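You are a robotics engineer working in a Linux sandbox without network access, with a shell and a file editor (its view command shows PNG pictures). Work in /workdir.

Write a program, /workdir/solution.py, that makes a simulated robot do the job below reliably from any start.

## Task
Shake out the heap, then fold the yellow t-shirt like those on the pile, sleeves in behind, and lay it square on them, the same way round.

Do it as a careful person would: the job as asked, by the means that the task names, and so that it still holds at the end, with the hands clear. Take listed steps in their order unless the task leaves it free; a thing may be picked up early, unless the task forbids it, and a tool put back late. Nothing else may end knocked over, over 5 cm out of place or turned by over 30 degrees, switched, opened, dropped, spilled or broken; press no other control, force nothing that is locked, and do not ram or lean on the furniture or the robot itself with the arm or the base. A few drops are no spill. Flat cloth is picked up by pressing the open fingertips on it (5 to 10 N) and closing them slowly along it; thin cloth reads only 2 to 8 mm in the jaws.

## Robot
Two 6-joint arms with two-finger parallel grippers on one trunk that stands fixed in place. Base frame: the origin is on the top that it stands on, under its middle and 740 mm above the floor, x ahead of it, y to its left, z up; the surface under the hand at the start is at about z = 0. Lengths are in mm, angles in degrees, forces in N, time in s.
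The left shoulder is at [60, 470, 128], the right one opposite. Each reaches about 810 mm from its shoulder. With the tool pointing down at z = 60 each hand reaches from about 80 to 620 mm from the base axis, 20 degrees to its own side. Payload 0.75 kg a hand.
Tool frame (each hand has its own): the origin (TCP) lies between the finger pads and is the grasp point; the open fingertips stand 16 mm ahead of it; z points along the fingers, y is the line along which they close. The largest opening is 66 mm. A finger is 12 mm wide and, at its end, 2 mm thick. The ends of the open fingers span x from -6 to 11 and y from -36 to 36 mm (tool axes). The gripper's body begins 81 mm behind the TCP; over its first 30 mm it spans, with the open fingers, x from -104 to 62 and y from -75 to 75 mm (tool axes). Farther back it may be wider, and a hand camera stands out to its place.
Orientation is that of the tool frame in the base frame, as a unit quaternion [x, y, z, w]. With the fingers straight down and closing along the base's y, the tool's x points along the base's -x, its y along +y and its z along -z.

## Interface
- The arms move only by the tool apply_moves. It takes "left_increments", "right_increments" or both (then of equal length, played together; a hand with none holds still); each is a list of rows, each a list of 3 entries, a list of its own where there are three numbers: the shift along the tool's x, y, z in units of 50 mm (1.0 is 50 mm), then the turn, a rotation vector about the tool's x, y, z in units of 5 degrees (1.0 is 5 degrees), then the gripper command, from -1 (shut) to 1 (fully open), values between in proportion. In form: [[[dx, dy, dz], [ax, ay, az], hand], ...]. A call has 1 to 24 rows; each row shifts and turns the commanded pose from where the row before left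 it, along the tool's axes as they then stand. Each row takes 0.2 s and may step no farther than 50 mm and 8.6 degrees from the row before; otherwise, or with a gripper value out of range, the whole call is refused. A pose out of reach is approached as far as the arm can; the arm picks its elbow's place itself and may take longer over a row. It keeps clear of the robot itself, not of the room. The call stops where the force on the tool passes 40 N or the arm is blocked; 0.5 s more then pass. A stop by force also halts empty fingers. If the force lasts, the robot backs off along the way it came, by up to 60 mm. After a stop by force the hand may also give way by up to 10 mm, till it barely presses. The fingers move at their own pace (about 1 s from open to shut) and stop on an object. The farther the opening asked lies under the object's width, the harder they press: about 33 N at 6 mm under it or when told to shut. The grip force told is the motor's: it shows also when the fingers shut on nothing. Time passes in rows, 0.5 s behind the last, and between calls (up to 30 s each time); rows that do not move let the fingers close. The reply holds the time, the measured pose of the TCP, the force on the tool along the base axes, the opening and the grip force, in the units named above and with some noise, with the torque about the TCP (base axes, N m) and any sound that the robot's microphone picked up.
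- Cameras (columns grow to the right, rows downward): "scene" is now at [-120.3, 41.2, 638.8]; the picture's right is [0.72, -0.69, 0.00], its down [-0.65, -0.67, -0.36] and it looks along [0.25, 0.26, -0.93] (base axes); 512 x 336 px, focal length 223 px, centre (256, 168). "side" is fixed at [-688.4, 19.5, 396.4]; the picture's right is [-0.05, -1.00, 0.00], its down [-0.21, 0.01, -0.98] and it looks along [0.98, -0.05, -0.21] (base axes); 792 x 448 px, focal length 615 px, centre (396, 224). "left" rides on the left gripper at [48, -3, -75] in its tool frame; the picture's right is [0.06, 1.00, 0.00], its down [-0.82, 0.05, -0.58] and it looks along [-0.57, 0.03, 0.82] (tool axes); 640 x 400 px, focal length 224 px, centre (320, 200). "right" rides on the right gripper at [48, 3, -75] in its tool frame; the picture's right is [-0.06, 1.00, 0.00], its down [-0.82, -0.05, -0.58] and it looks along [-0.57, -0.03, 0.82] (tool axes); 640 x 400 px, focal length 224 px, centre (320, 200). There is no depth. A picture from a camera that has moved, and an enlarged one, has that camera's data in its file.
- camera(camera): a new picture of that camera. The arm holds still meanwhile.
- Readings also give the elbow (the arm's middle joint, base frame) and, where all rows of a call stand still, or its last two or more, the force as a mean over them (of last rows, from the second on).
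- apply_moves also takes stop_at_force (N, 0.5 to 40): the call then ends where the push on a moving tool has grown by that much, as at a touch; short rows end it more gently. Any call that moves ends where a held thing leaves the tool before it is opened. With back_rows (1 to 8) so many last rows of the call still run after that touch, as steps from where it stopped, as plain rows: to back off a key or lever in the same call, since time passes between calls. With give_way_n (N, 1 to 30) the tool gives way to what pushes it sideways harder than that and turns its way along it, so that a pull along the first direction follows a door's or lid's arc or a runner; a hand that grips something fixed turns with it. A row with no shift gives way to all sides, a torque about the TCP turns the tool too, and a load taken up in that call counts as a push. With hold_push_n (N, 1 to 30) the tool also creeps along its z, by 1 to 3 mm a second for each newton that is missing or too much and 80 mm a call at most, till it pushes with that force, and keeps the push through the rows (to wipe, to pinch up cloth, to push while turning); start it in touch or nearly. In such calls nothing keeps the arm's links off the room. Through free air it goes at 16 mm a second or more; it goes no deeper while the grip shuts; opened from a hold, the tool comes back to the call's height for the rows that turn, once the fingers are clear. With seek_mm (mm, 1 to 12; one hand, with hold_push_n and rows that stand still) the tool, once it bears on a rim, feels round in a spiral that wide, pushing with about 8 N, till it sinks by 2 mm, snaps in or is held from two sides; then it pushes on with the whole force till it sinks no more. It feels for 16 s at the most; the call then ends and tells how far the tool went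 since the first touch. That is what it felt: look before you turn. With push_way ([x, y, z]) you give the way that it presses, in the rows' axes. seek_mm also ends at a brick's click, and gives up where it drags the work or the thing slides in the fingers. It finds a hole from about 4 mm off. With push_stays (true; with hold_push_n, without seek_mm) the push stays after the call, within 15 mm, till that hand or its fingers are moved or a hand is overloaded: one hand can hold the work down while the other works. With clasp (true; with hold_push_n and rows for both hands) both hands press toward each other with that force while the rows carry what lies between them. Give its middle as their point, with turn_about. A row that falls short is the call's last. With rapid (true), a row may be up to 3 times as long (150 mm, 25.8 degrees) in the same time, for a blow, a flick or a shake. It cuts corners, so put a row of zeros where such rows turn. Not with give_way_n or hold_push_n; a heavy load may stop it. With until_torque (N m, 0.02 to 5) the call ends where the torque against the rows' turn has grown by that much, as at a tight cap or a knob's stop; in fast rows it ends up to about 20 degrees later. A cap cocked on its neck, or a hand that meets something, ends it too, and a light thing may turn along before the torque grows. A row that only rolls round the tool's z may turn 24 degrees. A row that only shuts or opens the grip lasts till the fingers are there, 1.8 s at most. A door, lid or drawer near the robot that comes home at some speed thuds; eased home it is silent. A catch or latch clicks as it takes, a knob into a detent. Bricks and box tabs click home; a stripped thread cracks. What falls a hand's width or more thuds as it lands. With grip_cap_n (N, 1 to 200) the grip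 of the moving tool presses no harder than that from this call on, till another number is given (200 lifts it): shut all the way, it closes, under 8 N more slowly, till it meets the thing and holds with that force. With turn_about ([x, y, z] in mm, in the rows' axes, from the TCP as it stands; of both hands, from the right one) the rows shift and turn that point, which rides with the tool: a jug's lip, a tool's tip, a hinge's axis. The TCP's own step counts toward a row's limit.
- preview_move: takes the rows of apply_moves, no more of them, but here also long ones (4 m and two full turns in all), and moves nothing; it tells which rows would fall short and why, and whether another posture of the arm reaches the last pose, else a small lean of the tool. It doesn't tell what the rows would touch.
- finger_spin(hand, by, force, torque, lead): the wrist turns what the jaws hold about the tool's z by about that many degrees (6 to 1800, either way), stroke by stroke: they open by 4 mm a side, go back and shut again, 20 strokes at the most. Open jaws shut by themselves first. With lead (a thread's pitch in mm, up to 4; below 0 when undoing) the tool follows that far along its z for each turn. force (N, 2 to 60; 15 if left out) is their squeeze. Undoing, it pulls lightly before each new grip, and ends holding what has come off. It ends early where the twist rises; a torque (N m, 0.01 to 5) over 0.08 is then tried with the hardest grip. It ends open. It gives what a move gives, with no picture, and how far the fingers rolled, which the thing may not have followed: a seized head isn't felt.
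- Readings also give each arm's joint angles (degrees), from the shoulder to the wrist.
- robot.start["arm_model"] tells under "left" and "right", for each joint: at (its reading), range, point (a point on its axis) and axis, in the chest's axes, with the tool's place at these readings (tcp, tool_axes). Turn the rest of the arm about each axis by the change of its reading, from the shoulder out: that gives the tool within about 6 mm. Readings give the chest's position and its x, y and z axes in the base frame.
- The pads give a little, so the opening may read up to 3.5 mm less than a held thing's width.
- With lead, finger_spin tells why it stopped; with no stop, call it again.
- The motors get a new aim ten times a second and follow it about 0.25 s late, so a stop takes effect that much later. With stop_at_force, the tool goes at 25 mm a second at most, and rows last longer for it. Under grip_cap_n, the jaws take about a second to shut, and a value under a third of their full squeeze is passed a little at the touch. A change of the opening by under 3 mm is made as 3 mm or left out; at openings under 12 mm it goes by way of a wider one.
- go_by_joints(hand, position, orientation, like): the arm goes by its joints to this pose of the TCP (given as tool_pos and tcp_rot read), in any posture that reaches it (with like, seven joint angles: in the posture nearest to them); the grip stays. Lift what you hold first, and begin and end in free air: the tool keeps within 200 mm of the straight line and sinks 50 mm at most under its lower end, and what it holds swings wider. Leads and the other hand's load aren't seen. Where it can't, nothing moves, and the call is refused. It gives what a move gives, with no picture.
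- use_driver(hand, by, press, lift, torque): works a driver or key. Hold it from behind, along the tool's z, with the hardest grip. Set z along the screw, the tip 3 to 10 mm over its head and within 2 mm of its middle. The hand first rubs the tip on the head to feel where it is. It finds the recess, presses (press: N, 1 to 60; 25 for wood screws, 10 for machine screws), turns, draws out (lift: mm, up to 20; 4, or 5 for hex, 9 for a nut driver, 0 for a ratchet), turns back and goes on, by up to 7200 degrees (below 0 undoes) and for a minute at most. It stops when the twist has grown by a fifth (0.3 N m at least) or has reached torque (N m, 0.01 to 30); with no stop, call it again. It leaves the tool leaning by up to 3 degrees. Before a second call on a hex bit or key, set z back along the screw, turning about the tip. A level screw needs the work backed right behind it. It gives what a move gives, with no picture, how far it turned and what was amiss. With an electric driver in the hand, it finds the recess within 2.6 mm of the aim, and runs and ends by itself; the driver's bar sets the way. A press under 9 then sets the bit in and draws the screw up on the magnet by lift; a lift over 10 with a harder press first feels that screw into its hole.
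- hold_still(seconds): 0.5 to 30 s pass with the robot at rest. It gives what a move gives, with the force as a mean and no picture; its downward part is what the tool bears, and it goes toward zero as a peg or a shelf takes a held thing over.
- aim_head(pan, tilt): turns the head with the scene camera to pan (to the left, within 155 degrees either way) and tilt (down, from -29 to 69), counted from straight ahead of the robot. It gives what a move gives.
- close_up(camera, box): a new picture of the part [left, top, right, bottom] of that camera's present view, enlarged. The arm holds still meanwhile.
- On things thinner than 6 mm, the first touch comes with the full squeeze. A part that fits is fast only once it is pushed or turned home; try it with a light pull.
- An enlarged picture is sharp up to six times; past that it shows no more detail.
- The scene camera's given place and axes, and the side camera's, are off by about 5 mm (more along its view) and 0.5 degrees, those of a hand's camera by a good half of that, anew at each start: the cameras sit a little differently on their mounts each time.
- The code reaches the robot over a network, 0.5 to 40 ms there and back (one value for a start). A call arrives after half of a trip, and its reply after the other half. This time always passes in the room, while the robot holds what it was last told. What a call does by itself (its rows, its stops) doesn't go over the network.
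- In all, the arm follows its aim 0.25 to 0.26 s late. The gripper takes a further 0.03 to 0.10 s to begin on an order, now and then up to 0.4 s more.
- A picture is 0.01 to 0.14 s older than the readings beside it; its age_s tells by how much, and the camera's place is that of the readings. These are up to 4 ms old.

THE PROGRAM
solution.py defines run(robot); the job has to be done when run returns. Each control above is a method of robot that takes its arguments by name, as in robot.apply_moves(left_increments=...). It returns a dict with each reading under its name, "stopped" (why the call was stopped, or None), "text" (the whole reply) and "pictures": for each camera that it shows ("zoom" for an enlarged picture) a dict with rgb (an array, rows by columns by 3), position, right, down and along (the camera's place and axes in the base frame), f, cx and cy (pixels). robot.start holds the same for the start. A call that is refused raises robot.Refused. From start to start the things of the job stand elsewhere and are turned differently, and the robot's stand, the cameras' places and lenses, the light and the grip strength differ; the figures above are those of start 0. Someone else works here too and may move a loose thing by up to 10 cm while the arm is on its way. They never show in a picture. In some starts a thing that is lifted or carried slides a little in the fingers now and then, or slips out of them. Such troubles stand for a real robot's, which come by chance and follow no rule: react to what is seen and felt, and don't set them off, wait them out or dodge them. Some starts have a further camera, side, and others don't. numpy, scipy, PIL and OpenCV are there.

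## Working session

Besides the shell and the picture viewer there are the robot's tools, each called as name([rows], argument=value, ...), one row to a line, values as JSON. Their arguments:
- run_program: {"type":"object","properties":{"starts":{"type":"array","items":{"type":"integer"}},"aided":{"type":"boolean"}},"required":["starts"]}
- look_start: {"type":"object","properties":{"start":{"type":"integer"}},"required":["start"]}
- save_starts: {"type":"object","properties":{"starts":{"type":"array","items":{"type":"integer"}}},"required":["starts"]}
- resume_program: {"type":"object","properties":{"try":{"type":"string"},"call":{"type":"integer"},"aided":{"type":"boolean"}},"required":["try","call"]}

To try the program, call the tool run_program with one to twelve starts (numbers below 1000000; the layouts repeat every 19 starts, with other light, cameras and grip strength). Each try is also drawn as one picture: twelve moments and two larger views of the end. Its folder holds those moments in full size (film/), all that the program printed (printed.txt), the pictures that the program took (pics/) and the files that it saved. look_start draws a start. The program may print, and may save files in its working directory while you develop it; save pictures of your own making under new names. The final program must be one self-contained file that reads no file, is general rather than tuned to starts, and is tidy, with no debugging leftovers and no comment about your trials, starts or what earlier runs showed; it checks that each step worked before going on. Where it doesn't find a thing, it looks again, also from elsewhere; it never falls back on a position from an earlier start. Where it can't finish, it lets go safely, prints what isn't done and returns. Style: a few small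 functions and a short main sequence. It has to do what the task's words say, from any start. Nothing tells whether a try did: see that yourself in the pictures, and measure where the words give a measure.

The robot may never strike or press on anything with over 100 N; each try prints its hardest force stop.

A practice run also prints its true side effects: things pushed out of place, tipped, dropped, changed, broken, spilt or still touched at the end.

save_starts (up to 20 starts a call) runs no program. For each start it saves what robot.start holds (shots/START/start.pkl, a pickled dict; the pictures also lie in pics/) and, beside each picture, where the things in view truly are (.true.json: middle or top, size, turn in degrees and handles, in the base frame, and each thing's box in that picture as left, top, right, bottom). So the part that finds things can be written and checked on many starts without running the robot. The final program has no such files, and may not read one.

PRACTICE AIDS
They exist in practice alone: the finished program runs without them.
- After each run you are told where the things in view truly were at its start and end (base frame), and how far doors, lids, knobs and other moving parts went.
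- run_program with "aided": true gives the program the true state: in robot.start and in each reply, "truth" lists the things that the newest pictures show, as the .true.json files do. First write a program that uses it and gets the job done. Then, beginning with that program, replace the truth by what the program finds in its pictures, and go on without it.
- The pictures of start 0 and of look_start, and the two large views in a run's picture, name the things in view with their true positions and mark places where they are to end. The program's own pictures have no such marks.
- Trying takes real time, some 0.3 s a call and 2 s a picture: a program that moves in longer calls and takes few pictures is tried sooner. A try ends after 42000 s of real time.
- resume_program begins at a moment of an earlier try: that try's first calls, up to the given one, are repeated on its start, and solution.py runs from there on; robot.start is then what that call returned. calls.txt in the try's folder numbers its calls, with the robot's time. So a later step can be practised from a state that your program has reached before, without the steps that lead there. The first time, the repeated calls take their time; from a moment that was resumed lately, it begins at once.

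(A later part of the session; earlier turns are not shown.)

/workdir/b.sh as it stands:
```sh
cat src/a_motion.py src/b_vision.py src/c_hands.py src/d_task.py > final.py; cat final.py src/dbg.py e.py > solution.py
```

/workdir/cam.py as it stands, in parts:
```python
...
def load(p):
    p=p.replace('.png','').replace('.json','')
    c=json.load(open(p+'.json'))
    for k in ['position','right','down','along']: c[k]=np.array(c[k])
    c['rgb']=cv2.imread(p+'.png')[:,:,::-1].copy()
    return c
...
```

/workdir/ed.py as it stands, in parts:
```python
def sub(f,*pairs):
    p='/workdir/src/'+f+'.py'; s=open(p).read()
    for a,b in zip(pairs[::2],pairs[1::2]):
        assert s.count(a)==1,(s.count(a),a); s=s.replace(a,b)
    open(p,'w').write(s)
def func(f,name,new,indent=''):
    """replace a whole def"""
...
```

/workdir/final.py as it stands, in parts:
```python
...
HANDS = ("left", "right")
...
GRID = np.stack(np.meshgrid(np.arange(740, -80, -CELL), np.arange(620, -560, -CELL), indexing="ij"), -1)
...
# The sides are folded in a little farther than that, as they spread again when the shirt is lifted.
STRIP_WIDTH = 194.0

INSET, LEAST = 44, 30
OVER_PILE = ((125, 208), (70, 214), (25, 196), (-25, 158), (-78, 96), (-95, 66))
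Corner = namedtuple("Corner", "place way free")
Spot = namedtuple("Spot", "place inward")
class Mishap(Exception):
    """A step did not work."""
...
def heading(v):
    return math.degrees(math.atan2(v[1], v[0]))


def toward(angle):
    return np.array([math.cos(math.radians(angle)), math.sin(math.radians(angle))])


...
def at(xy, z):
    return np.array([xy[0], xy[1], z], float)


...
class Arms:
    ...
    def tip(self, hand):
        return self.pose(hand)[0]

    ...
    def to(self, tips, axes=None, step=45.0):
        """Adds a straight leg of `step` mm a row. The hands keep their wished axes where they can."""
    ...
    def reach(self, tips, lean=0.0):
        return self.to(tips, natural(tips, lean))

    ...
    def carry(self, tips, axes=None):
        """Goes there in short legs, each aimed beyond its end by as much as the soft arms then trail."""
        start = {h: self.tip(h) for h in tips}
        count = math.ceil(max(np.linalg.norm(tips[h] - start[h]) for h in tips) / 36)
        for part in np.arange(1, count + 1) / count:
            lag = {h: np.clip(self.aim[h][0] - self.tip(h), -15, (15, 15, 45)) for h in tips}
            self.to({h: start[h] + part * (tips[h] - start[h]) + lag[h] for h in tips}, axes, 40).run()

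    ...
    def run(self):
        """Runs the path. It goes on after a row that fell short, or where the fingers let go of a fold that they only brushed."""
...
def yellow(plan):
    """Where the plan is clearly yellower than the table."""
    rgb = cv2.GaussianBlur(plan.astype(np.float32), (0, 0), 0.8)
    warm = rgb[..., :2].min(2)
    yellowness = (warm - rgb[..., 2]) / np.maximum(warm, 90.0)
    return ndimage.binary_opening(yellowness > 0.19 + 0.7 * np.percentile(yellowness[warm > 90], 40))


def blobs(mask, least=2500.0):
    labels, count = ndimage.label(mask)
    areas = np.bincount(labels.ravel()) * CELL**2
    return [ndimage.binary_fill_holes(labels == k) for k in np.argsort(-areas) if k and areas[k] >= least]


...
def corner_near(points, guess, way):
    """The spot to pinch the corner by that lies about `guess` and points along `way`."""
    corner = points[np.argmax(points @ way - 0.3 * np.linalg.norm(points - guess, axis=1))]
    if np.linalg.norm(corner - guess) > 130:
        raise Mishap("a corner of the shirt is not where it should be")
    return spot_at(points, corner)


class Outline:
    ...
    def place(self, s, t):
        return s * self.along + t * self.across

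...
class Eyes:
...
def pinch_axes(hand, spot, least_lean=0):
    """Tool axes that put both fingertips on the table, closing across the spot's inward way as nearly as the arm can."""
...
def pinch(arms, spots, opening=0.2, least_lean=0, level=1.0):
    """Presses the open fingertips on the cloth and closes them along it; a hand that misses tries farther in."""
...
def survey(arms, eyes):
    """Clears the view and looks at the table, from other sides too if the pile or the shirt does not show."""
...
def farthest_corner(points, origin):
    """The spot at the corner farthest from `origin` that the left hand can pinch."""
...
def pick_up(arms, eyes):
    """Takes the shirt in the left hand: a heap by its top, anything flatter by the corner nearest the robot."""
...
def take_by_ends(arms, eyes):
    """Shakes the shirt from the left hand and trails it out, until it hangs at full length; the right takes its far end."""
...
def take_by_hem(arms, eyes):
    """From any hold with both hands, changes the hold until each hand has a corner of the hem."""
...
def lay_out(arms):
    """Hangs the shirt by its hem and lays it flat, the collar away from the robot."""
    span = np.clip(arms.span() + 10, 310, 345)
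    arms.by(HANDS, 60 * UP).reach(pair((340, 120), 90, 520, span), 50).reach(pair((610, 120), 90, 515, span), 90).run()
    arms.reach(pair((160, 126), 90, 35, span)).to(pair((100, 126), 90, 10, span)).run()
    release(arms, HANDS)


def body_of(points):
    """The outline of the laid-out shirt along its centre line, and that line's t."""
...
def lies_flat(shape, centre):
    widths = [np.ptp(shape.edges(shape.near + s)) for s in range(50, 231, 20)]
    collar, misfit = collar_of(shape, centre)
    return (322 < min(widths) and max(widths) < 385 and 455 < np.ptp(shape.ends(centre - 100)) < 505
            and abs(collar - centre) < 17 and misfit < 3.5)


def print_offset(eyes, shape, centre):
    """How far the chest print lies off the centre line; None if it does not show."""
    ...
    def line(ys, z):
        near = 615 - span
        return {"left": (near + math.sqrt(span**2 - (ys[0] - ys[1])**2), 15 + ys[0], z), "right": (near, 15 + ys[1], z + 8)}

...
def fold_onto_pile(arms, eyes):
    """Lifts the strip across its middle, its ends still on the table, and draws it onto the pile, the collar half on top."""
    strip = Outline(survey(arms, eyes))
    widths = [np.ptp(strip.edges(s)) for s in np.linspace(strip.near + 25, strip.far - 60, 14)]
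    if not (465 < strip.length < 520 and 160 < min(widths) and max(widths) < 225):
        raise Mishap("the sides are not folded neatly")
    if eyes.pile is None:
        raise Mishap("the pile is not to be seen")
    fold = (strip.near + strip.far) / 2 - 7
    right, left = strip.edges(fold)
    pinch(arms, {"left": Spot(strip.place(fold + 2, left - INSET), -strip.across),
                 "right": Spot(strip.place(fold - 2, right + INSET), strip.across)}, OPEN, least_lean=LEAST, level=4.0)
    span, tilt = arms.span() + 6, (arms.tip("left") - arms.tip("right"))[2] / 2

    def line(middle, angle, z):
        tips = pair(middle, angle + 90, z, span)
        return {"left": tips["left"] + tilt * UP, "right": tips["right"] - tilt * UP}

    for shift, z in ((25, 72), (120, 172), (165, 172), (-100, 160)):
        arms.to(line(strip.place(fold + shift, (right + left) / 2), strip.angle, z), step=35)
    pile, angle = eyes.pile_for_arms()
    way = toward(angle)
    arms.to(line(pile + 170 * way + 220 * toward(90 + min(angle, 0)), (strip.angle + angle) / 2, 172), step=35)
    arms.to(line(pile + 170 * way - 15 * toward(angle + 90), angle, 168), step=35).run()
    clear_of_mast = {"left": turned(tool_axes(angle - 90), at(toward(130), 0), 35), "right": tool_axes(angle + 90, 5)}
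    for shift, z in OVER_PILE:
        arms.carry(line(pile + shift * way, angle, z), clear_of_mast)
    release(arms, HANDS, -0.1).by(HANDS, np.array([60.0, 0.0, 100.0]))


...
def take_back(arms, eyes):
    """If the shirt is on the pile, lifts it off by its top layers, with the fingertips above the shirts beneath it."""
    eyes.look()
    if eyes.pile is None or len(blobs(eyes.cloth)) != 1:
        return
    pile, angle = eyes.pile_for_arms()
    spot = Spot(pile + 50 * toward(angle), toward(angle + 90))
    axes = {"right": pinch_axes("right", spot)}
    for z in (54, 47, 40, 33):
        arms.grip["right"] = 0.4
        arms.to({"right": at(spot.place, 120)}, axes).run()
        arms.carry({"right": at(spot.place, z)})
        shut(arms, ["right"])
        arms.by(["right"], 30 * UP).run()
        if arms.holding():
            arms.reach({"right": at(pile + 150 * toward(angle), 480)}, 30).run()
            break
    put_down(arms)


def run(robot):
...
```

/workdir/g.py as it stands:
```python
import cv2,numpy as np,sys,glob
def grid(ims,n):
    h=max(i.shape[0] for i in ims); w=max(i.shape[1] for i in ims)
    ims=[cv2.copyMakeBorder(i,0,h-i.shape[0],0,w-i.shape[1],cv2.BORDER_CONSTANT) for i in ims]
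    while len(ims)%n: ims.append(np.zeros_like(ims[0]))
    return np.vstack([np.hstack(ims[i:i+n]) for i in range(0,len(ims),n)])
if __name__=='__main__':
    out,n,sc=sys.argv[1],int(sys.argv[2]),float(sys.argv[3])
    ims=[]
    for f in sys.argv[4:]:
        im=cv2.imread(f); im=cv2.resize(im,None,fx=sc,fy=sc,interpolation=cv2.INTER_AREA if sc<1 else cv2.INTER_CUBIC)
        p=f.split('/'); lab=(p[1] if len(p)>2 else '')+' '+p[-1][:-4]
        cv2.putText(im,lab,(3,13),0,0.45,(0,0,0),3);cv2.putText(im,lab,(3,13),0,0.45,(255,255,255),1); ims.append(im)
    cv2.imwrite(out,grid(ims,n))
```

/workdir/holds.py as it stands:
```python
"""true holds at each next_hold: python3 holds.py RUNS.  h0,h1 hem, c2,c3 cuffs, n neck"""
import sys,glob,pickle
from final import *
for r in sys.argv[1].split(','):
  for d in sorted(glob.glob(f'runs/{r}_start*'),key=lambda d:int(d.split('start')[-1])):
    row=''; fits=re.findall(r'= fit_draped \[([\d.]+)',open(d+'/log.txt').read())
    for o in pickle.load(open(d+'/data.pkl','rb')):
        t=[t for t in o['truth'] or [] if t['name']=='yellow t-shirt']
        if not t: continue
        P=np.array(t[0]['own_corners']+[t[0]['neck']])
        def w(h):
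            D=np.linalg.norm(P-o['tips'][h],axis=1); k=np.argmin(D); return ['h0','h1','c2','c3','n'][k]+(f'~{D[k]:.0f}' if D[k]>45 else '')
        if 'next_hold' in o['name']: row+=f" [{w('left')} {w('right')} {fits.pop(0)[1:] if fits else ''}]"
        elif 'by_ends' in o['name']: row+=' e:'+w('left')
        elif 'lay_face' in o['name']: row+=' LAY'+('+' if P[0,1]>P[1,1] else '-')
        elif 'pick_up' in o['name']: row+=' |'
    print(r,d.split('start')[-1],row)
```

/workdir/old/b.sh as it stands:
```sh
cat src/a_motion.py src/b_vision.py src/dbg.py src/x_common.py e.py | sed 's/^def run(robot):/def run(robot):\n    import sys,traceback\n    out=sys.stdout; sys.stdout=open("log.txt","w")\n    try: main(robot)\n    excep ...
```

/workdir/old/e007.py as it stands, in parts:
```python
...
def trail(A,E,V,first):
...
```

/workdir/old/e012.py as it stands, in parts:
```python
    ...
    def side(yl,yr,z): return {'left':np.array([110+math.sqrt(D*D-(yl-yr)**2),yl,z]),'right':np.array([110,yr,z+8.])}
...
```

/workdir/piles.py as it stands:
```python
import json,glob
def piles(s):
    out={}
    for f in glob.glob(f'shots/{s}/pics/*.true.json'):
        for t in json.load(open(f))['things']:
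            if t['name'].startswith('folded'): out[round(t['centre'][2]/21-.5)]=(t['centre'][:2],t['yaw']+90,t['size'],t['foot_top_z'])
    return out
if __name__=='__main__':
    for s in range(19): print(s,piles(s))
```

View /workdir/v/a.png

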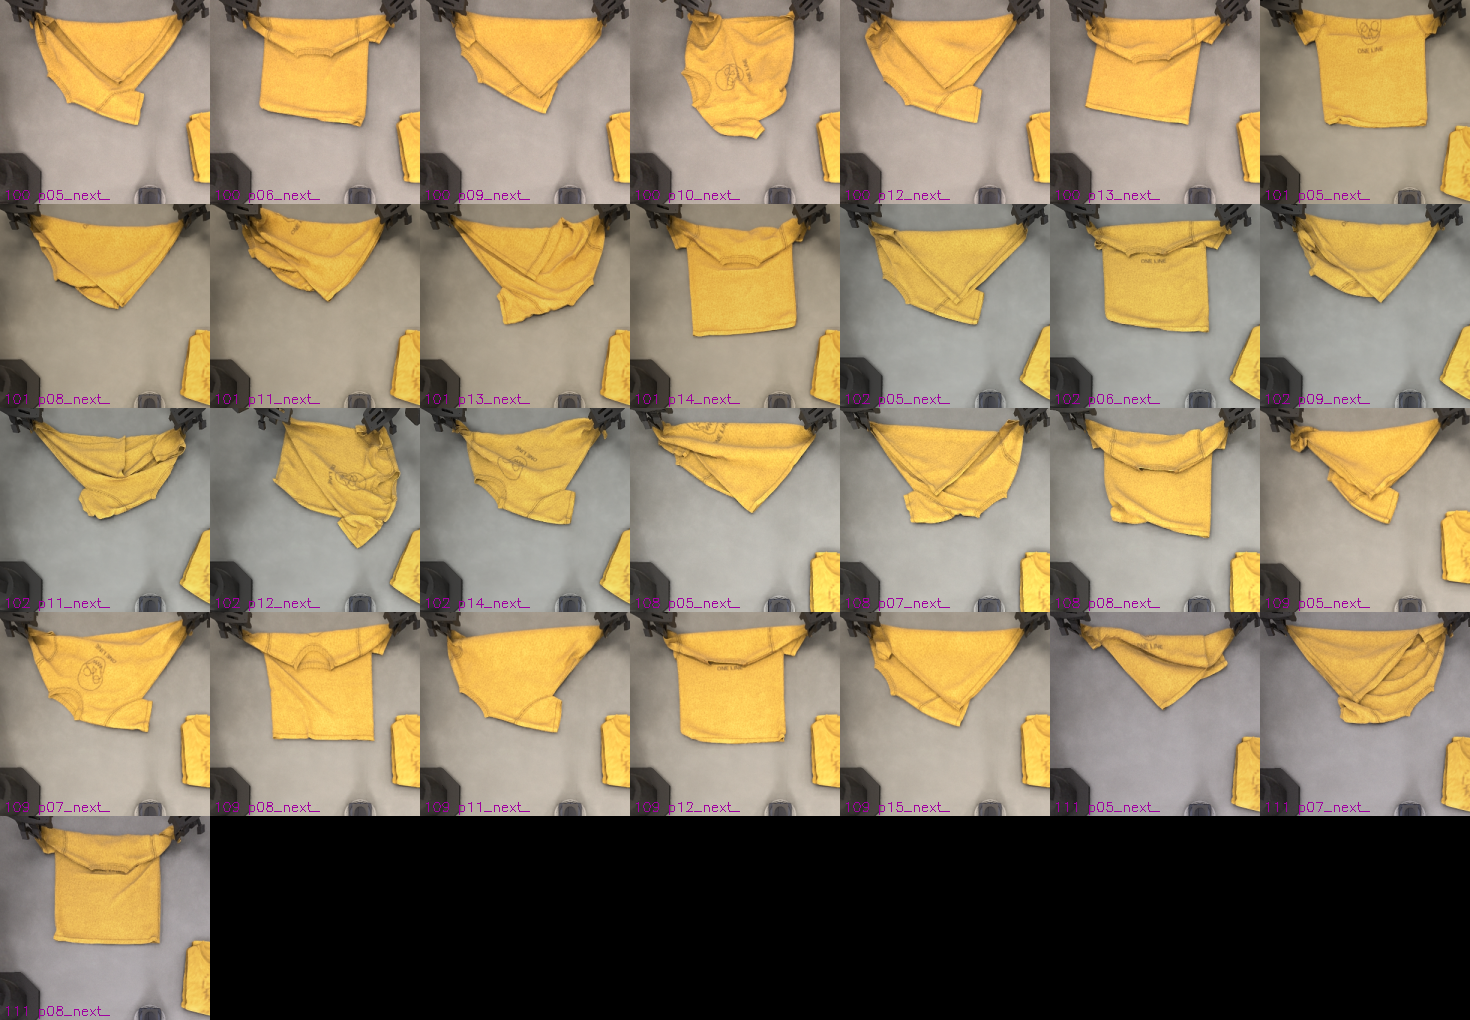

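```bash
cd /workdir && cat > tn.py <<'E'
"""neck and hem across the pile through the crossing: python3 tn.py RUN"""
import sys,glob,pickle
from final import *
from piles import piles
for r in sys.argv[1].split(','):
  for d in sorted(glob.glob(f'runs/{r}_start*'),key=lambda d:int(d.split('start')[-1])):
    s=int(d.split('start')[-1]); rows=[]; c0,a0=piles(s%19).get(1,([56,-199],15))[:2]; F=np.array([toward(a0),toward(a0+90)]); rel=lambda q:np.append(F@(np.array(q[:2])-c0),q[2])
    for o in pickle.load(open(d+'/data.pkl','rb')):
        t=[t for t in o['truth'] or [] if t['name']=='yellow t-shirt']
        if o['name'][0]=='x' and t:
            L,R=rel(o['tips']['left']),rel(o['tips']['right']); M=(L+R)/2
            if np.linalg.norm(L-R)>250 or L[2]<30 or abs(M[1])>60: continue
            n=rel(t[0]['neck']); C=[rel(q) for q in t[0]['own_corners']]
            rows.append(f"   M {M[0]:4.0f},{M[1]:3.0f},{M[2]:3.0f} ds{L[0]-R[0]:3.0f} dz{L[2]-R[2]:3.0f} n {n[0]:3.0f},{n[1]:3.0f},{n[2]:2.0f} "+' '.join(f'{q[0]:3.0f},{q[1]:3.0f},{q[2]:2.0f} ' for q in C))
        if 'fault' in o['name'] and rows:
            print(r,s,c0,a0); print('\n'.join(rows[k] for k in sorted({0,2,4,6,len(rows)-1}) if k<len(rows))); rows=[]
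E
python3 tn.py 034
```

```text
034 104 [183.0, -229.0] -5.0
   M  170,-10,158 ds -3 dz  5 n 268, 38, 2 163,116, 2  200,-12, 2  173, 43,33  184, -5,20 
   M  125,  2,198 ds  0 dz  1 n 208,-21, 2 165, 85, 2  162,-69,12  145, 18,50  129,-30,45 
   M   70,  2,216 ds -2 dz 11 n 151, -6, 7 136, 83,20  137,-67,34  115, 23,74  102,-23,67 
   M   23,  2,203 ds -6 dz 27 n 141,  8,19 125, 93,38  132,-55,45   91, 31,77   83,-15,67 
   M  -94, -0, 61 ds  2 dz  1 n 111, -8,45  94, 84,55   83,-68,60   35, 19,59   40,-24,47 
034 105 [191.0, -227.0] 1.0
   M  174,-10,158 ds -6 dz-11 n 263, 45, 2 225, 59, 4  204,-41, 1  161, 54,26  201,-56,27 
   M  130, -1,196 ds -2 dz-27 n 211, -9, 2 186, 16, 4  147,-94, 3  142, 16,33  130,-74,58 
   M   72, -2,212 ds -6 dz-12 n 153, 11, 5 148, 45, 9  125,-84,11  126, 20,53  107,-60,71 
   M   27, -3,199 ds -8 dz  1 n 147, 25,20 141, 57,28  131,-72,25  108, 29,59   84,-51,66 
   M  -93, -7, 64 ds -3 dz -9 n 122, 37,48 106, 69,50  111,-64,48   65, 38,52   47,-44,47 
034 106 [56, -199] 15
   M  171,-17,158 ds  3 dz  1 n 281, 28, 2 229, 56, 2  228,-77,10  186, 45,25  183,-30,14 
   M  129, -5,195 ds -1 dz-10 n 211,-11, 2 178, 53, 2  125,-102, 8  148,  4,27  128,-29,40 
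   M   71, -4,217 ds -4 dz -0 n 143,  5, 5 132, 78,28  114,-100,37  112, 10,53   91,-20,64 
   M   27, -3,205 ds  3 dz 23 n 132, 24,16 110, 90,45  107,-91,47   87, 19,53   64,-10,63 
   M  -93, -4, 66 ds  2 dz  4 n 121, 13,41  86, 85,48   73,-96,51   64, 12,52   38,-13,49 
034 107 [99.0, -213.0] 16.0
   M  172, -5,159 ds  4 dz -4 n 278, 39, 2 235, 68, 5  251,-19, 1  179, 62,22  190,-13,11 
   M  129,  6,195 ds  0 dz-18 n 206, -3, 2 174, 43, 4  177,-82, 3  140, 34,35  121,-22,45 
   M   71,  6,213 ds -1 dz -2 n 147, 15, 5 136, 62,25  134,-67,13  108, 44,65   91,-13,68 
   M   27,  8,205 ds -0 dz 11 n 135, 31,20 120, 76,43  133,-52,38   82, 56,69   65,  0,67 
   M  -94,  6, 67 ds -1 dz -4 n 118, 34,41  91, 80,48  111,-51,48   47, 55,52   34,  2,47 
034 108 [78.0, -207.0] -2.0
   M  172, -3,160 ds -2 dz -9 n 281, 39, 2 233, 47, 2  243,-32, 4  164, 66,30  206,-60,17 
   M  129,  8,198 ds  0 dz-24 n 206,-49, 2 175,  1, 2  125,-85, 5  145, 25,40  125,-75,53 
   M   73, 10,213 ds  1 dz -8 n 155,-28, 2 153, 29,12  127,-74,24  126, 34,61  107,-59,64 
   M   25, 13,204 ds -1 dz 10 n 140, -0, 7 143, 50,32  124,-55,38  103, 52,72   86,-42,63 
   M  -94, 11, 70 ds  2 dz -1 n 129, -0,40 109, 51,55   94,-59,46   55, 48,61   50,-45,51 
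034 110 [201.0, -215.0] -1.0
   M  174,-12,156 ds  1 dz -7 n 262, 46, 2 208, 60, 5  252,-26, 4  168, 59,42  179,-12,11 
   M  130,  0,195 ds  4 dz-26 n 212,-31, 2 183, 12, 5  130,-103, 2  149, 20,49  132,-49,42 
   M   73, -1,213 ds  1 dz -8 n 146, -9, 4 141, 24,14  126,-91,13  114, 28,70  109,-32,60 
   M   28,  1,198 ds  1 dz -3 n 140,  3, 6 136, 34,19  130,-81,15   99, 36,67  101,-23,59 
   M  -90,  2, 63 ds  4 dz-14 n 126, 20,37 106, 49,49  111,-66,48   49, 46,55   55,-11,46 
034 111 [135.0, -215.0] -7.0
   M  173,-18,159 ds  2 dz -6 n 282, 41, 2 196, -3, 7  217,-24, 3  177, 46,30  185,-48,26 
   M  144,-10,182 ds  2 dz -6 n 261, -9, 2 164,-22, 8  165,-58, 2  176,  2,19  149,-56,49 
   M  101, -5,215 ds -2 dz -4 n 180, -3, 2 128, -8,37  128,-48,23  138, -6,46  120,-46,79 
   M   47, -6,208 ds -2 dz  5 n 156, 10, 2 110,  0,50  123,-39,43  113,  1,52   84,-39,78 
   M  -92, -8, 66 ds -2 dz-11 n 142, 16,42  66, 12,48   85,-23,47   67, 10,51   30,-31,57 
```

```bash
cd /workdir; cat > tn.py <<'E'
"""neck across the pile through the crossing (s:dz/neck t rel. hands): python3 tn.py RUN"""
import sys,glob,pickle,os
from final import *
from piles import piles
for r in sys.argv[1].split(','):
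  for d in sorted(glob.glob(f'runs/{r}_start*'),key=lambda d:int(d.split('start')[-1])):
    s=int(d.split('start')[-1]); rows=[]; c0,a0=piles(s%19).get(1,([56,-199],15))[:2]; F=np.array([toward(a0),toward(a0+90)]); rel=lambda q:np.append(F@(np.array(q[:2])-c0),q[2]); tilt=0
    for o in pickle.load(open(d+'/data.pkl','rb')):
        t=[t for t in o['truth'] or [] if t['name']=='yellow t-shirt']
        if o['name'][0]=='x' and t:
            L,R=rel(o['tips']['left']),rel(o['tips']['right']); M=(L+R)/2
            if np.linalg.norm(L-R)<250 and L[2]<30: tilt=L[2]-R[2]
            if np.linalg.norm(L-R)>250 or L[2]<30 or abs(M[1])>60: continue
            n=rel(t[0]['neck'])
            rows.append(f"{M[0]:.0f}:{L[2]-R[2]:.0f}/{n[1]-M[1]:.0f}")
        if 'fault' in o['name'] and rows:
            print(r,s,'side' if glob.glob(d+'/x*side.png') else '',f'tilt {tilt:.0f} |',' '.join(rows)); rows=[]
E
python3 tn.py 034; grep -A30 '> fold_onto_pile' runs/034_start105/log.txt | grep 'fold_onto_pile t=' | sed 's/real=[0-9]* //; s/^ *fold_onto_pile//' | sed -n 5,22p | cut -c1-140
```

```text
034 104 side tilt 12 | 170:5/49 146:-7/-4 125:1/-23 98:6/-16 70:11/-8 47:12/-5 23:27/6 -1:30/11 -26:16/8 -43:15/8 -61:8/5 -79:12/1 -94:1/-8
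034 105 side tilt -6 | 174:-11/56 150:-3/30 130:-27/-8 105:-21/-1 72:-12/14 50:-1/24 27:1/29 3:15/42 -24:-5/45 -41:-12/44 -60:-2/45 -74:-8/44 -83:-10/44 -93:-9/44
034 106 side tilt 5 | 171:1/46 148:1/17 129:-10/-6 101:0/10 71:-0/9 48:-0/9 27:23/27 9:10/29 -5:17/28 -25:9/26 -42:4/25 -60:7/23 -76:5/23 -93:4/17
034 107 side tilt -3 | 172:-4/44 147:-8/10 129:-18/-9 101:-23/-15 71:-2/9 48:-1/11 27:11/23 9:9/22 -6:3/22 -24:-2/26 -42:-3/27 -59:1/26 -77:-5/29 -84:-7/28 -94:-4/28
034 108 side tilt -4 | 172:-9/42 147:-15/-26 129:-24/-57 102:-10/-44 73:-8/-38 48:1/-26 25:10/-13 1:8/-12 -22:-5/-9 -42:-22/-10 -58:-14/-13 -76:-4/-12 -94:-1/-11
034 110 side tilt -5 | 174:-7/58 150:-12/12 130:-26/-32 106:-19/-25 73:-8/-9 50:-3/-1 28:-3/3 3:18/21 -21:1/23 -40:-5/21 -55:-1/22 -75:-9/20 -90:-14/18
034 111 side tilt -1 | 173:-6/59 154:-23/15 144:-6/0 126:-3/7 101:-4/2 71:-2/7 47:5/16 24:17/29 10:15/29 -9:7/30 -23:-8/29 -40:-3/30 -59:-5/28 -77:-10/26 -92:-11/24
 t=109.0 | l (362,-25,158) e(0,4,-9) ln=27 F(-7,12,-3) w=6.2 g=22 | r (366,-170,160) e(0,6,-13) ln=23 F(9,7,1) w=5.2 g=32
 t=110.5 | l (361,-161,152) e(0,3,-13) ln=40 F(-8,19,-4) w=6.0 g=22 | r (369,-308,163) e(1,3,-7) ln=20 F(10,5,0) w=5.2 g=32
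 t=112.2 | l (339,-160,178) e(1,0,-13) ln=49 F(-14,17,-6) w=6.0 g=22 | r (344,-306,182) e(0,0,-12) ln=5 F(1,1,-5) w=5.2 g=32
 t=113.1 | l (318,-154,182) e(4,-3,-36) ln=42 F(12,-20,2) w=6.0 g=22 | r (323,-298,209) e(0,0,-14) ln=5 F(1,0,-6) w=5.2 g=32
 t=113.9 | l (292,-153,198) e(7,-2,-34) ln=43 F(11,-22,4) w=6.0 g=22 | r (299,-297,220) e(4,2,-7) ln=5 F(8,4,2) w=5.2 g=32
 t=114.7 | l (259,-155,206) e(5,-3,-40) ln=41 F(-1,3,-6) w=6.0 g=22 | r (267,-301,218) e(4,1,-6) ln=5 F(7,5,3) w=5.2 g=32
 t=115.5 | l (239,-156,208) e(7,-3,-31) ln=41 F(5,-14,2) w=6.0 g=21 | r (243,-303,209) e(3,0,-5) ln=4 F(7,4,4) w=5.2 g=32
 t=116.3 | l (213,-157,200) e(5,-4,-25) ln=38 F(4,-11,1) w=6.0 g=22 | r (223,-303,199) e(4,0,-5) ln=4 F(6,5,4) w=5.2 g=32
 t=117.2 | l (191,-154,196) e(7,0,-6) ln=39 F(0,-2,2) w=6.0 g=22 | r (197,-303,181) e(3,1,-3) ln=4 F(6,5,3) w=5.2 g=31
 t=118.2 | l (164,-159,157) e(5,0,-4) ln=35 F(0,0,2) w=6.0 g=22 | r (171,-306,162) e(2,0,-2) ln=5 F(5,6,2) w=5.2 g=32
 t=119.0 | l (148,-157,130) e(6,1,-9) ln=35 F(-8,21,-5) w=6.0 g=21 | r (153,-308,142) e(1,-1,-1) ln=5 F(4,6,3) w=5.2 g=32
 t=119.9 | l (128,-162,119) e(5,0,-5) ln=34 F(2,-5,4) w=6.0 g=21 | r (135,-307,120) e(0,-1,0) ln=7 F(4,6,3) w=5.2 g=32
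 t=120.7 | l (114,-161,94) e(6,0,-5) ln=34 F(1,-5,5) w=6.0 g=21 | r (121,-307,102) e(1,0,2) ln=6 F(0,0,5) w=5.2 g=32
 t=121.5 | l (105,-162,76) e(7,0,-7) ln=34 F(1,-8,4) w=6.0 g=21 | r (111,-307,86) e(1,0,2) ln=6 F(0,0,5) w=5.2 g=33
 t=122.3 | l (95,-162,59) e(7,0,-12) ln=34 F(3,-12,3) w=6.0 g=21 | r (101,-309,68) e(0,0,2) ln=6 F(1,-1,4) w=5.2 g=32
```

```bash
cd /workdir && for s in 104 105 106 107 108 110 111; do echo -n "$s: "; grep 'fold_onto_pile t=.*real' runs/034_start$s/log.txt | sed 's/.*| l (\([^)]*\)) e(\([^)]*\)).*| r (\([^)]*\)) e(\([^)]*\)).*/\1,\2,\3,\4/' | awk -F, '$2<-90 {printf "%s:%s/%s ", $3,$6,$12}'; echo; done; python3 lays.py 026,027,033 | cut -c1-100 | awk '{print $1,$2,$3,$0}' | cut -d' ' -f4- | grep -vE 'col +-?[0-9] ' 
```

```text
104: 161:-13/-6 170:-30/-7 199:-45/-12 215:-38/-5 222:-37/-3 213:-36/-3 217:-21/-3 202:-9/-2 170:-4/0 149:-2/0 120:-6/1 101:-7/0 61:-18/1 
105: 152:-13/-7 178:-13/-12 182:-36/-14 198:-34/-7 206:-40/-6 208:-31/-5 200:-25/-5 196:-6/-3 157:-4/-2 130:-9/-1 119:-5/0 94:-5/2 76:-7/2 59:-12/2 
106: 158:-11/-7 185:-11/-5 189:-32/-10 206:-29/-10 217:-28/-5 207:-29/-3 217:-11/-3 192:-17/-2 185:-12/-3 166:-6/-2 143:-7/0 123:-5/1 98:-5/2 68:-6/2 
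107: 157:-9/-8 181:-10/-5 186:-30/-11 193:-36/-5 213:-36/-6 208:-32/-3 210:-16/-2 195:-13/-1 177:-11/-1 158:-9/0 135:-10/-1 119:-7/-2 95:-7/0 79:-7/1 65:-7/2 
108: 155:-10/-5 173:-17/-4 186:-37/-5 203:-33/-4 209:-36/-4 209:-28/-3 209:-13/-2 188:-8/-2 155:-8/-3 122:-21/2 105:-31/1 94:-30/1 69:-25/3 
110: 153:-12/-11 171:-20/-12 182:-43/-14 200:-41/-8 209:-43/-7 206:-38/-6 196:-35/-5 200:-11/-3 161:-6/-3 135:-10/-3 119:-6/-2 91:-9/-1 56:-16/0 
111: 156:-11/-6 158:-27/-3 179:-38/-11 206:-39/-10 213:-36/-5 213:-36/-4 211:-30/-4 214:-11/-4 200:-6/-3 178:-4/-3 155:-7/0 134:-8/-2 117:-6/1 81:-20/-3 61:-25/1 
026   6 p17 a=-25 w 60-178 L=224 sl -169,136 col -28 res 4.0 ink 0.68 print   8 true  86 open 0.44
026  14 p09 a= 10 w 342-352 L=469 sl -250,201 col -14 res 2.4 ink 0.63 print  -8 true -14 open 0.88 
026  26 p17 a=  7 w 296-334 L=468 sl -226,197 col -26 res 2.6 ink 0.70 print  -1 true -26 open 0.82
027  30 p06 a=  1 w 342-354 L=472 sl -229,225 col  10 res 1.7 ink 0.78 print   4 true  10 open 0.94 
027  33 p10 a= -1 w 338-346 L=460 sl -224,200 col  30 res 3.6 ink 0.50 print -20 true  16 open 0.88 
033  47 p14 a= -1 w 326-350 L=470 sl -215,210 col  18 res 2.5 ink 0.72 print  -1 true  16 open 0.89
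033  56 p06 a=  1 w 342-354 L=474 sl -225,216 col  10 res 2.8 ink 0.77 print  -0 true   6 open 0.91 
```

```bash
cd /workdir && python3 holds.py 021,026,027,033,034 | grep -oE '\[[^]]* \.8[3-9]\]( \[[^]]*\]| LAY.| e:)?' | sort -t. -k2 | tr '\n' ';'; echo; cat > /tmp/t.py <<'E'
from final import *
np.set_printoptions(precision=0,suppress=True)
for f in ('101/p06','102/p07','109/p13','100/p07','101/p15','107/p15','105/p06'):
    pl=cv2.imread(f'runs/034_start{f}_lay_face_up.png')[...,::-1]; P=GRID[blobs(yellow(pl))[0]]; sh,c=body_of(P)
    row=f
    for h,sd in (('left',1),('right',-1)):
        sp=corner_near(P,sh.place(sh.near,c+175*sd),0.7*(sd*sh.across-sh.along)); ax=pinch_axes(h,sp)
        row+=f" {sp.place} {heading(sp.inward):.0f} "+('None' if ax is None else f"lean {math.degrees(math.acos(-ax[2,2])):.0f} to {heading(ax[:,2]):.0f} y {heading(ax[:,1]):.0f}")
    print(row)
E
PYTHONPATH=. python3 /tmp/t.py
```

```text
[h1 n~91 .83] e:;[c2 h0 .85] e:;[h0 n .85] e:;[h1 n .85] e:;[h1 n~47 .85] e:;[h1 c3 .86] [c2 c3 .93];[c3~87 h1 .86] [c2 h1 .62];[c3 h1 .86] [c2 h1 .80];[h0 c2~66 .86] [h0 c3 .79];[c2 h0 .87] [c2 c3 .86];[c3 h1 .87] [c3 c2 .93];[h1 n~76 .87] e:;[h1~63 n .87] e:;[h0 h1 .88] LAY+;[c2~59 h0 .89];[c3 h1 .89];[h0~82 c2 .89];[h0 c2 .89] [c3 c2 .90];[c3 h1 .89] [c3 c2 .92];[h0~51 c2 .89] [c3 c2 .96];[h0 c2~57 .89] [h0 c3 .66];[h0 c2 .89] [h0 c3 .93];[h0 c2 .89] e:;[h0 c2~70 .89] e:;Traceback (most recent call last):
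  File "/tmp/t.py", line 1, in <module>
    from final import *
  File "/workdir/final.py", line 11, in <module>
    import cv2
ModuleNotFoundError: No module named 'cv2'
```

```bash
cd /workdir; echo $PYTHONPATH; PYTHONPATH=.:$PYTHONPATH python3 /tmp/t.py
```

```text
101/p06 [ 81. 284.] -44 lean 20 to 136 y 46 [109. -42.] 54 lean 0 to 54 y 144
102/p07 [100. 291.] -48 lean 20 to 132 y 42 [106. -33.] 60 lean 10 to -120 y 150
109/p13 [101. 290.] -51 lean 20 to 129 y 39 [100. -29.] 50 lean 5 to -130 y 140
100/p07 [108. 283.] -35 lean 20 to 145 y 55 [104. -30.] 51 lean 5 to -129 y 141
101/p15 [ 99. 279.] -46 lean 20 to 134 y 44 [101. -36.] 40 lean 0 to 40 y 130
107/p15 [ 94. 293.] -47 lean 20 to 133 y 43 [102. -35.] 57 lean 10 to -123 y 147
105/p06 [ 95. 285.] -46 lean 20 to 134 y 44 [103. -40.] 51 lean 5 to -129 y 141
```

```bash
cd /workdir && python3 g.py v/a.png 3 0.62 runs/034_start{104,106,108,110,111}/end_side.png runs/034_start108/end_top.png
```

```text
(no output)
```

View /workdir/v/a.png

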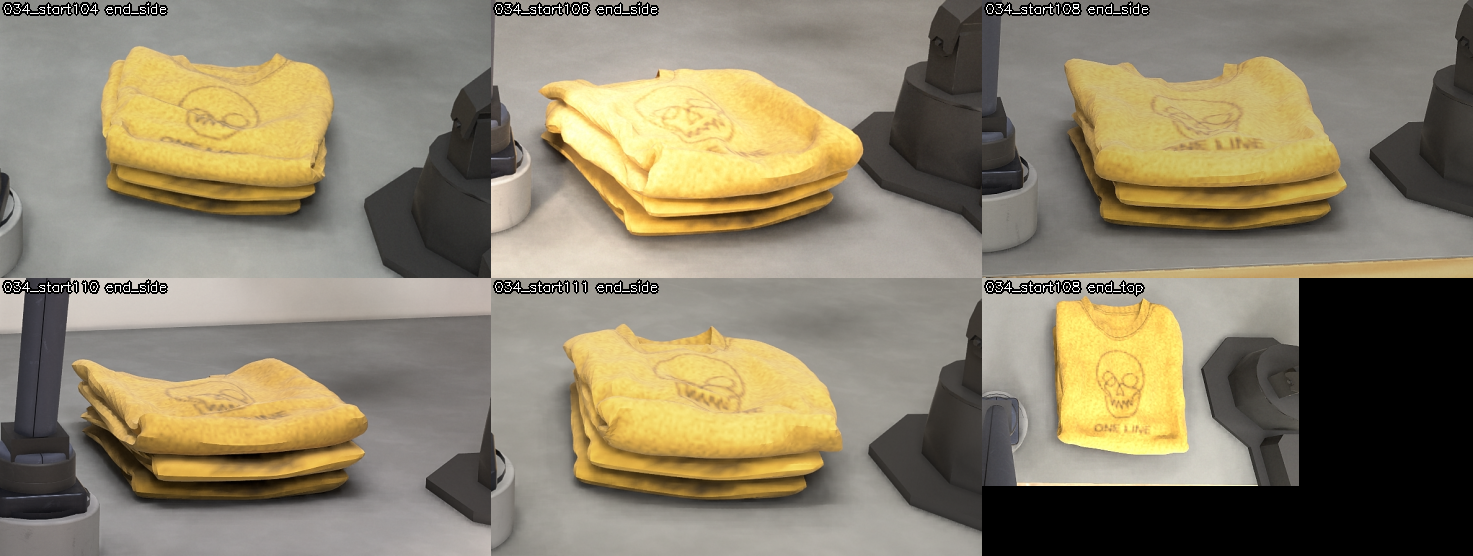

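```bash
cd /workdir && cat > /tmp/p.py <<'E'
from ed import *
sub('a_motion','INSET, LEAST = 44, 30\nOVER_PILE = ((125, 208), (70, 214), (25, 196), (-25, 158), (-78, 96), (-95, 66))\n','',
 'STRIP_WIDTH = 194.0\n','''STRIP_WIDTH = 194.0
# The way of the last fold, along the pile from its middle and in height: high at first, so as not to drag the pile along.
OVER_PILE = ((125, 208), (45, 212), (-25, 158), (-78, 96), (-97, 66))
''')
func('a_motion','carry','''    def carry(self, route, axes=None):
        """Follows the route in short legs, each aimed beyond its end by as much as the soft arms then trail."""
        sank = False
        for tips in route:
            start = {h: self.tip(h) for h in tips}
            sinks = np.mean([start[h][2] - tips[h][2] for h in tips]) > 20
            count = math.ceil(max(np.linalg.norm(tips[h] - start[h]) for h in tips) / 36)
            for part in np.arange(1, count + 1) / count:
                # Friction holds the arms up as they begin to sink.
                most_sag, sank = 12 if sinks and not sank else 45, sinks
                lag = {h: np.clip(self.aim[h][0] - self.tip(h), -15, (15, 15, most_sag)) for h in tips}
                self.to({h: start[h] + part * (tips[h] - start[h]) + lag[h] for h in tips}, axes, 40).run()
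''','    ')
sub('d_task','left - INSET','left - 44','right + INSET','right + 44','least_lean=LEAST','least_lean=30',
'''    for shift, z in OVER_PILE:
        arms.carry(line(pile + shift * way, angle, z), clear_of_mast)
''','''    arms.carry([line(pile + shift * way, angle, z) for shift, z in OVER_PILE], clear_of_mast)
''','arms.carry({"right": at(spot.place, z)})','arms.carry([{"right": at(spot.place, z)}])','455 < np.ptp','452 < np.ptp')
func('d_task','lay_face_up','''def hem_corners(points, shape, centre):
    """The spots at both hem corners of the laid-out shirt, or None if they do not show or are out of reach."""
    spots = {h: corner_near(points, shape.place(shape.near, centre + 175 * side), 0.7 * (side * shape.across - shape.along))
             for h, side in zip(HANDS, (1, -1))}
    span = np.linalg.norm(spots["left"].place - spots["right"].place)
    return spots if 285 < span < 350 and all(pinch_axes(h, spots[h]) is not None for h in HANDS) else None


def lay_face_up(arms, eyes):
    """Shakes the shirt out and lays it down until it is smooth and face up. Gives its outline and centre line.

    The cuff that the left hand starts from decides which face comes up."""
    pick_up(arms, eyes)
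    hem = None
    for _ in range(5):
        if not hem:
            take_by_ends(arms, eyes)
            take_by_hem(arms, eyes)
        lay_out(arms)
        points = survey(arms, eyes)
        shape, centre = body_of(points)
        offset = print_offset(eyes, shape, centre)
        face_up = offset is not None
        if face_up and offset < 15 and lies_flat(shape, centre):
            return shape, centre
        hem = hem_corners(points, shape, centre) if face_up and not hem else None
        pinch(arms, hem or {"left": farthest_corner(points, (200, -1500 if face_up else 1500))}, 0.2 if hem else 0.4)
    raise Mishap("the shirt does not lie flat and face up")
''','')
E
cat ed.py; python3 /tmp/p.py; cat > e.py <<'E'
DBG['limit']=260
def lies_flat(*a,f=lies_flat):
    DBG['lf']=DBG.get('lf',0)+1
    return f(*a) and DBG['lf']>1
E
sh b.sh; grep -n -A16 'def carry' final.py; timeout 250 python3 mock2.py 3 | tail -2; grep -E '^>|no posture|Error|attempt' /tmp/mk/log.txt | tr '\n' ' '
```

```text
def sub(f,*pairs):
    p='/workdir/src/'+f+'.py'; s=open(p).read()
    for a,b in zip(pairs[::2],pairs[1::2]):
        assert s.count(a)==1,(s.count(a),a); s=s.replace(a,b)
    open(p,'w').write(s)
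def func(f,name,new,indent=''):
    """replace a whole def"""
    import re
    p='/workdir/src/'+f+'.py'; s=open(p).read()
    i=s.index(f'\n{indent}def {name}(')+1
    m=re.search(r'\n\n+(?= {0,%d}\S)'%len(indent),s[i:])
    j=i+m.start() if m else len(s.rstrip('\n'))
    open(p,'w').write(s[:i]+new.strip('\n')+s[j:] if new else s[:i]+s[j:].lstrip('\n'))
228:    def carry(self, route, axes=None):
229-        """Follows the route in short legs, each aimed beyond its end by as much as the soft arms then trail."""
230-        sank = False
231-        for tips in route:
232-            start = {h: self.tip(h) for h in tips}
233-            sinks = np.mean([start[h][2] - tips[h][2] for h in tips]) > 20
234-            count = math.ceil(max(np.linalg.norm(tips[h] - start[h]) for h in tips) / 36)
235-            for part in np.arange(1, count + 1) / count:
236-                # Friction holds the arms up as they begin to sink.
237-                most_sag, sank = 12 if sinks and not sank else 45, sinks
238-                lag = {h: np.clip(self.aim[h][0] - self.tip(h), -15, (15, 15, most_sag)) for h in tips}
239-                self.to({h: start[h] + part * (tips[h] - start[h]) + lag[h] for h in tips}, axes, 40).run()
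240-
241-    def nudge(self, shifts):
242-        """Adds one short row without any turn."""
243-        return self.add({h: (self.aim[h][0] + shift, self.aim[h][1]) for h, shift in shifts.items()})
244-
sol.TimeUp

> calibrate t= 0 > lay_face_up t= 5.0 > pick_up t= 5.0 > take_by_ends t= 13.5 > drape t= 43.7 > next_hold t= 51.9 > lay_out t= 57.7 > take_by_ends t= 78.3 > drape t= 92.7 > next_hold t= 100.9 > lay_out t= 106.7 > lay_out t= 126.7 > fold_sides_under t= 143.7 > fault_on_pile t= 189.0 This attempt failed: the collar does not show in the middle. > take_back t= 194.3 > put_down t= 202.7 > lay_face_up t= 214.6 > pick_up t= 214.6 > take_by_ends t= 220.5 > drape t= 234.9 > next_hold t= 243.1 > lay_out t= 248.9 > fold_sides_under t= 264.1 
```

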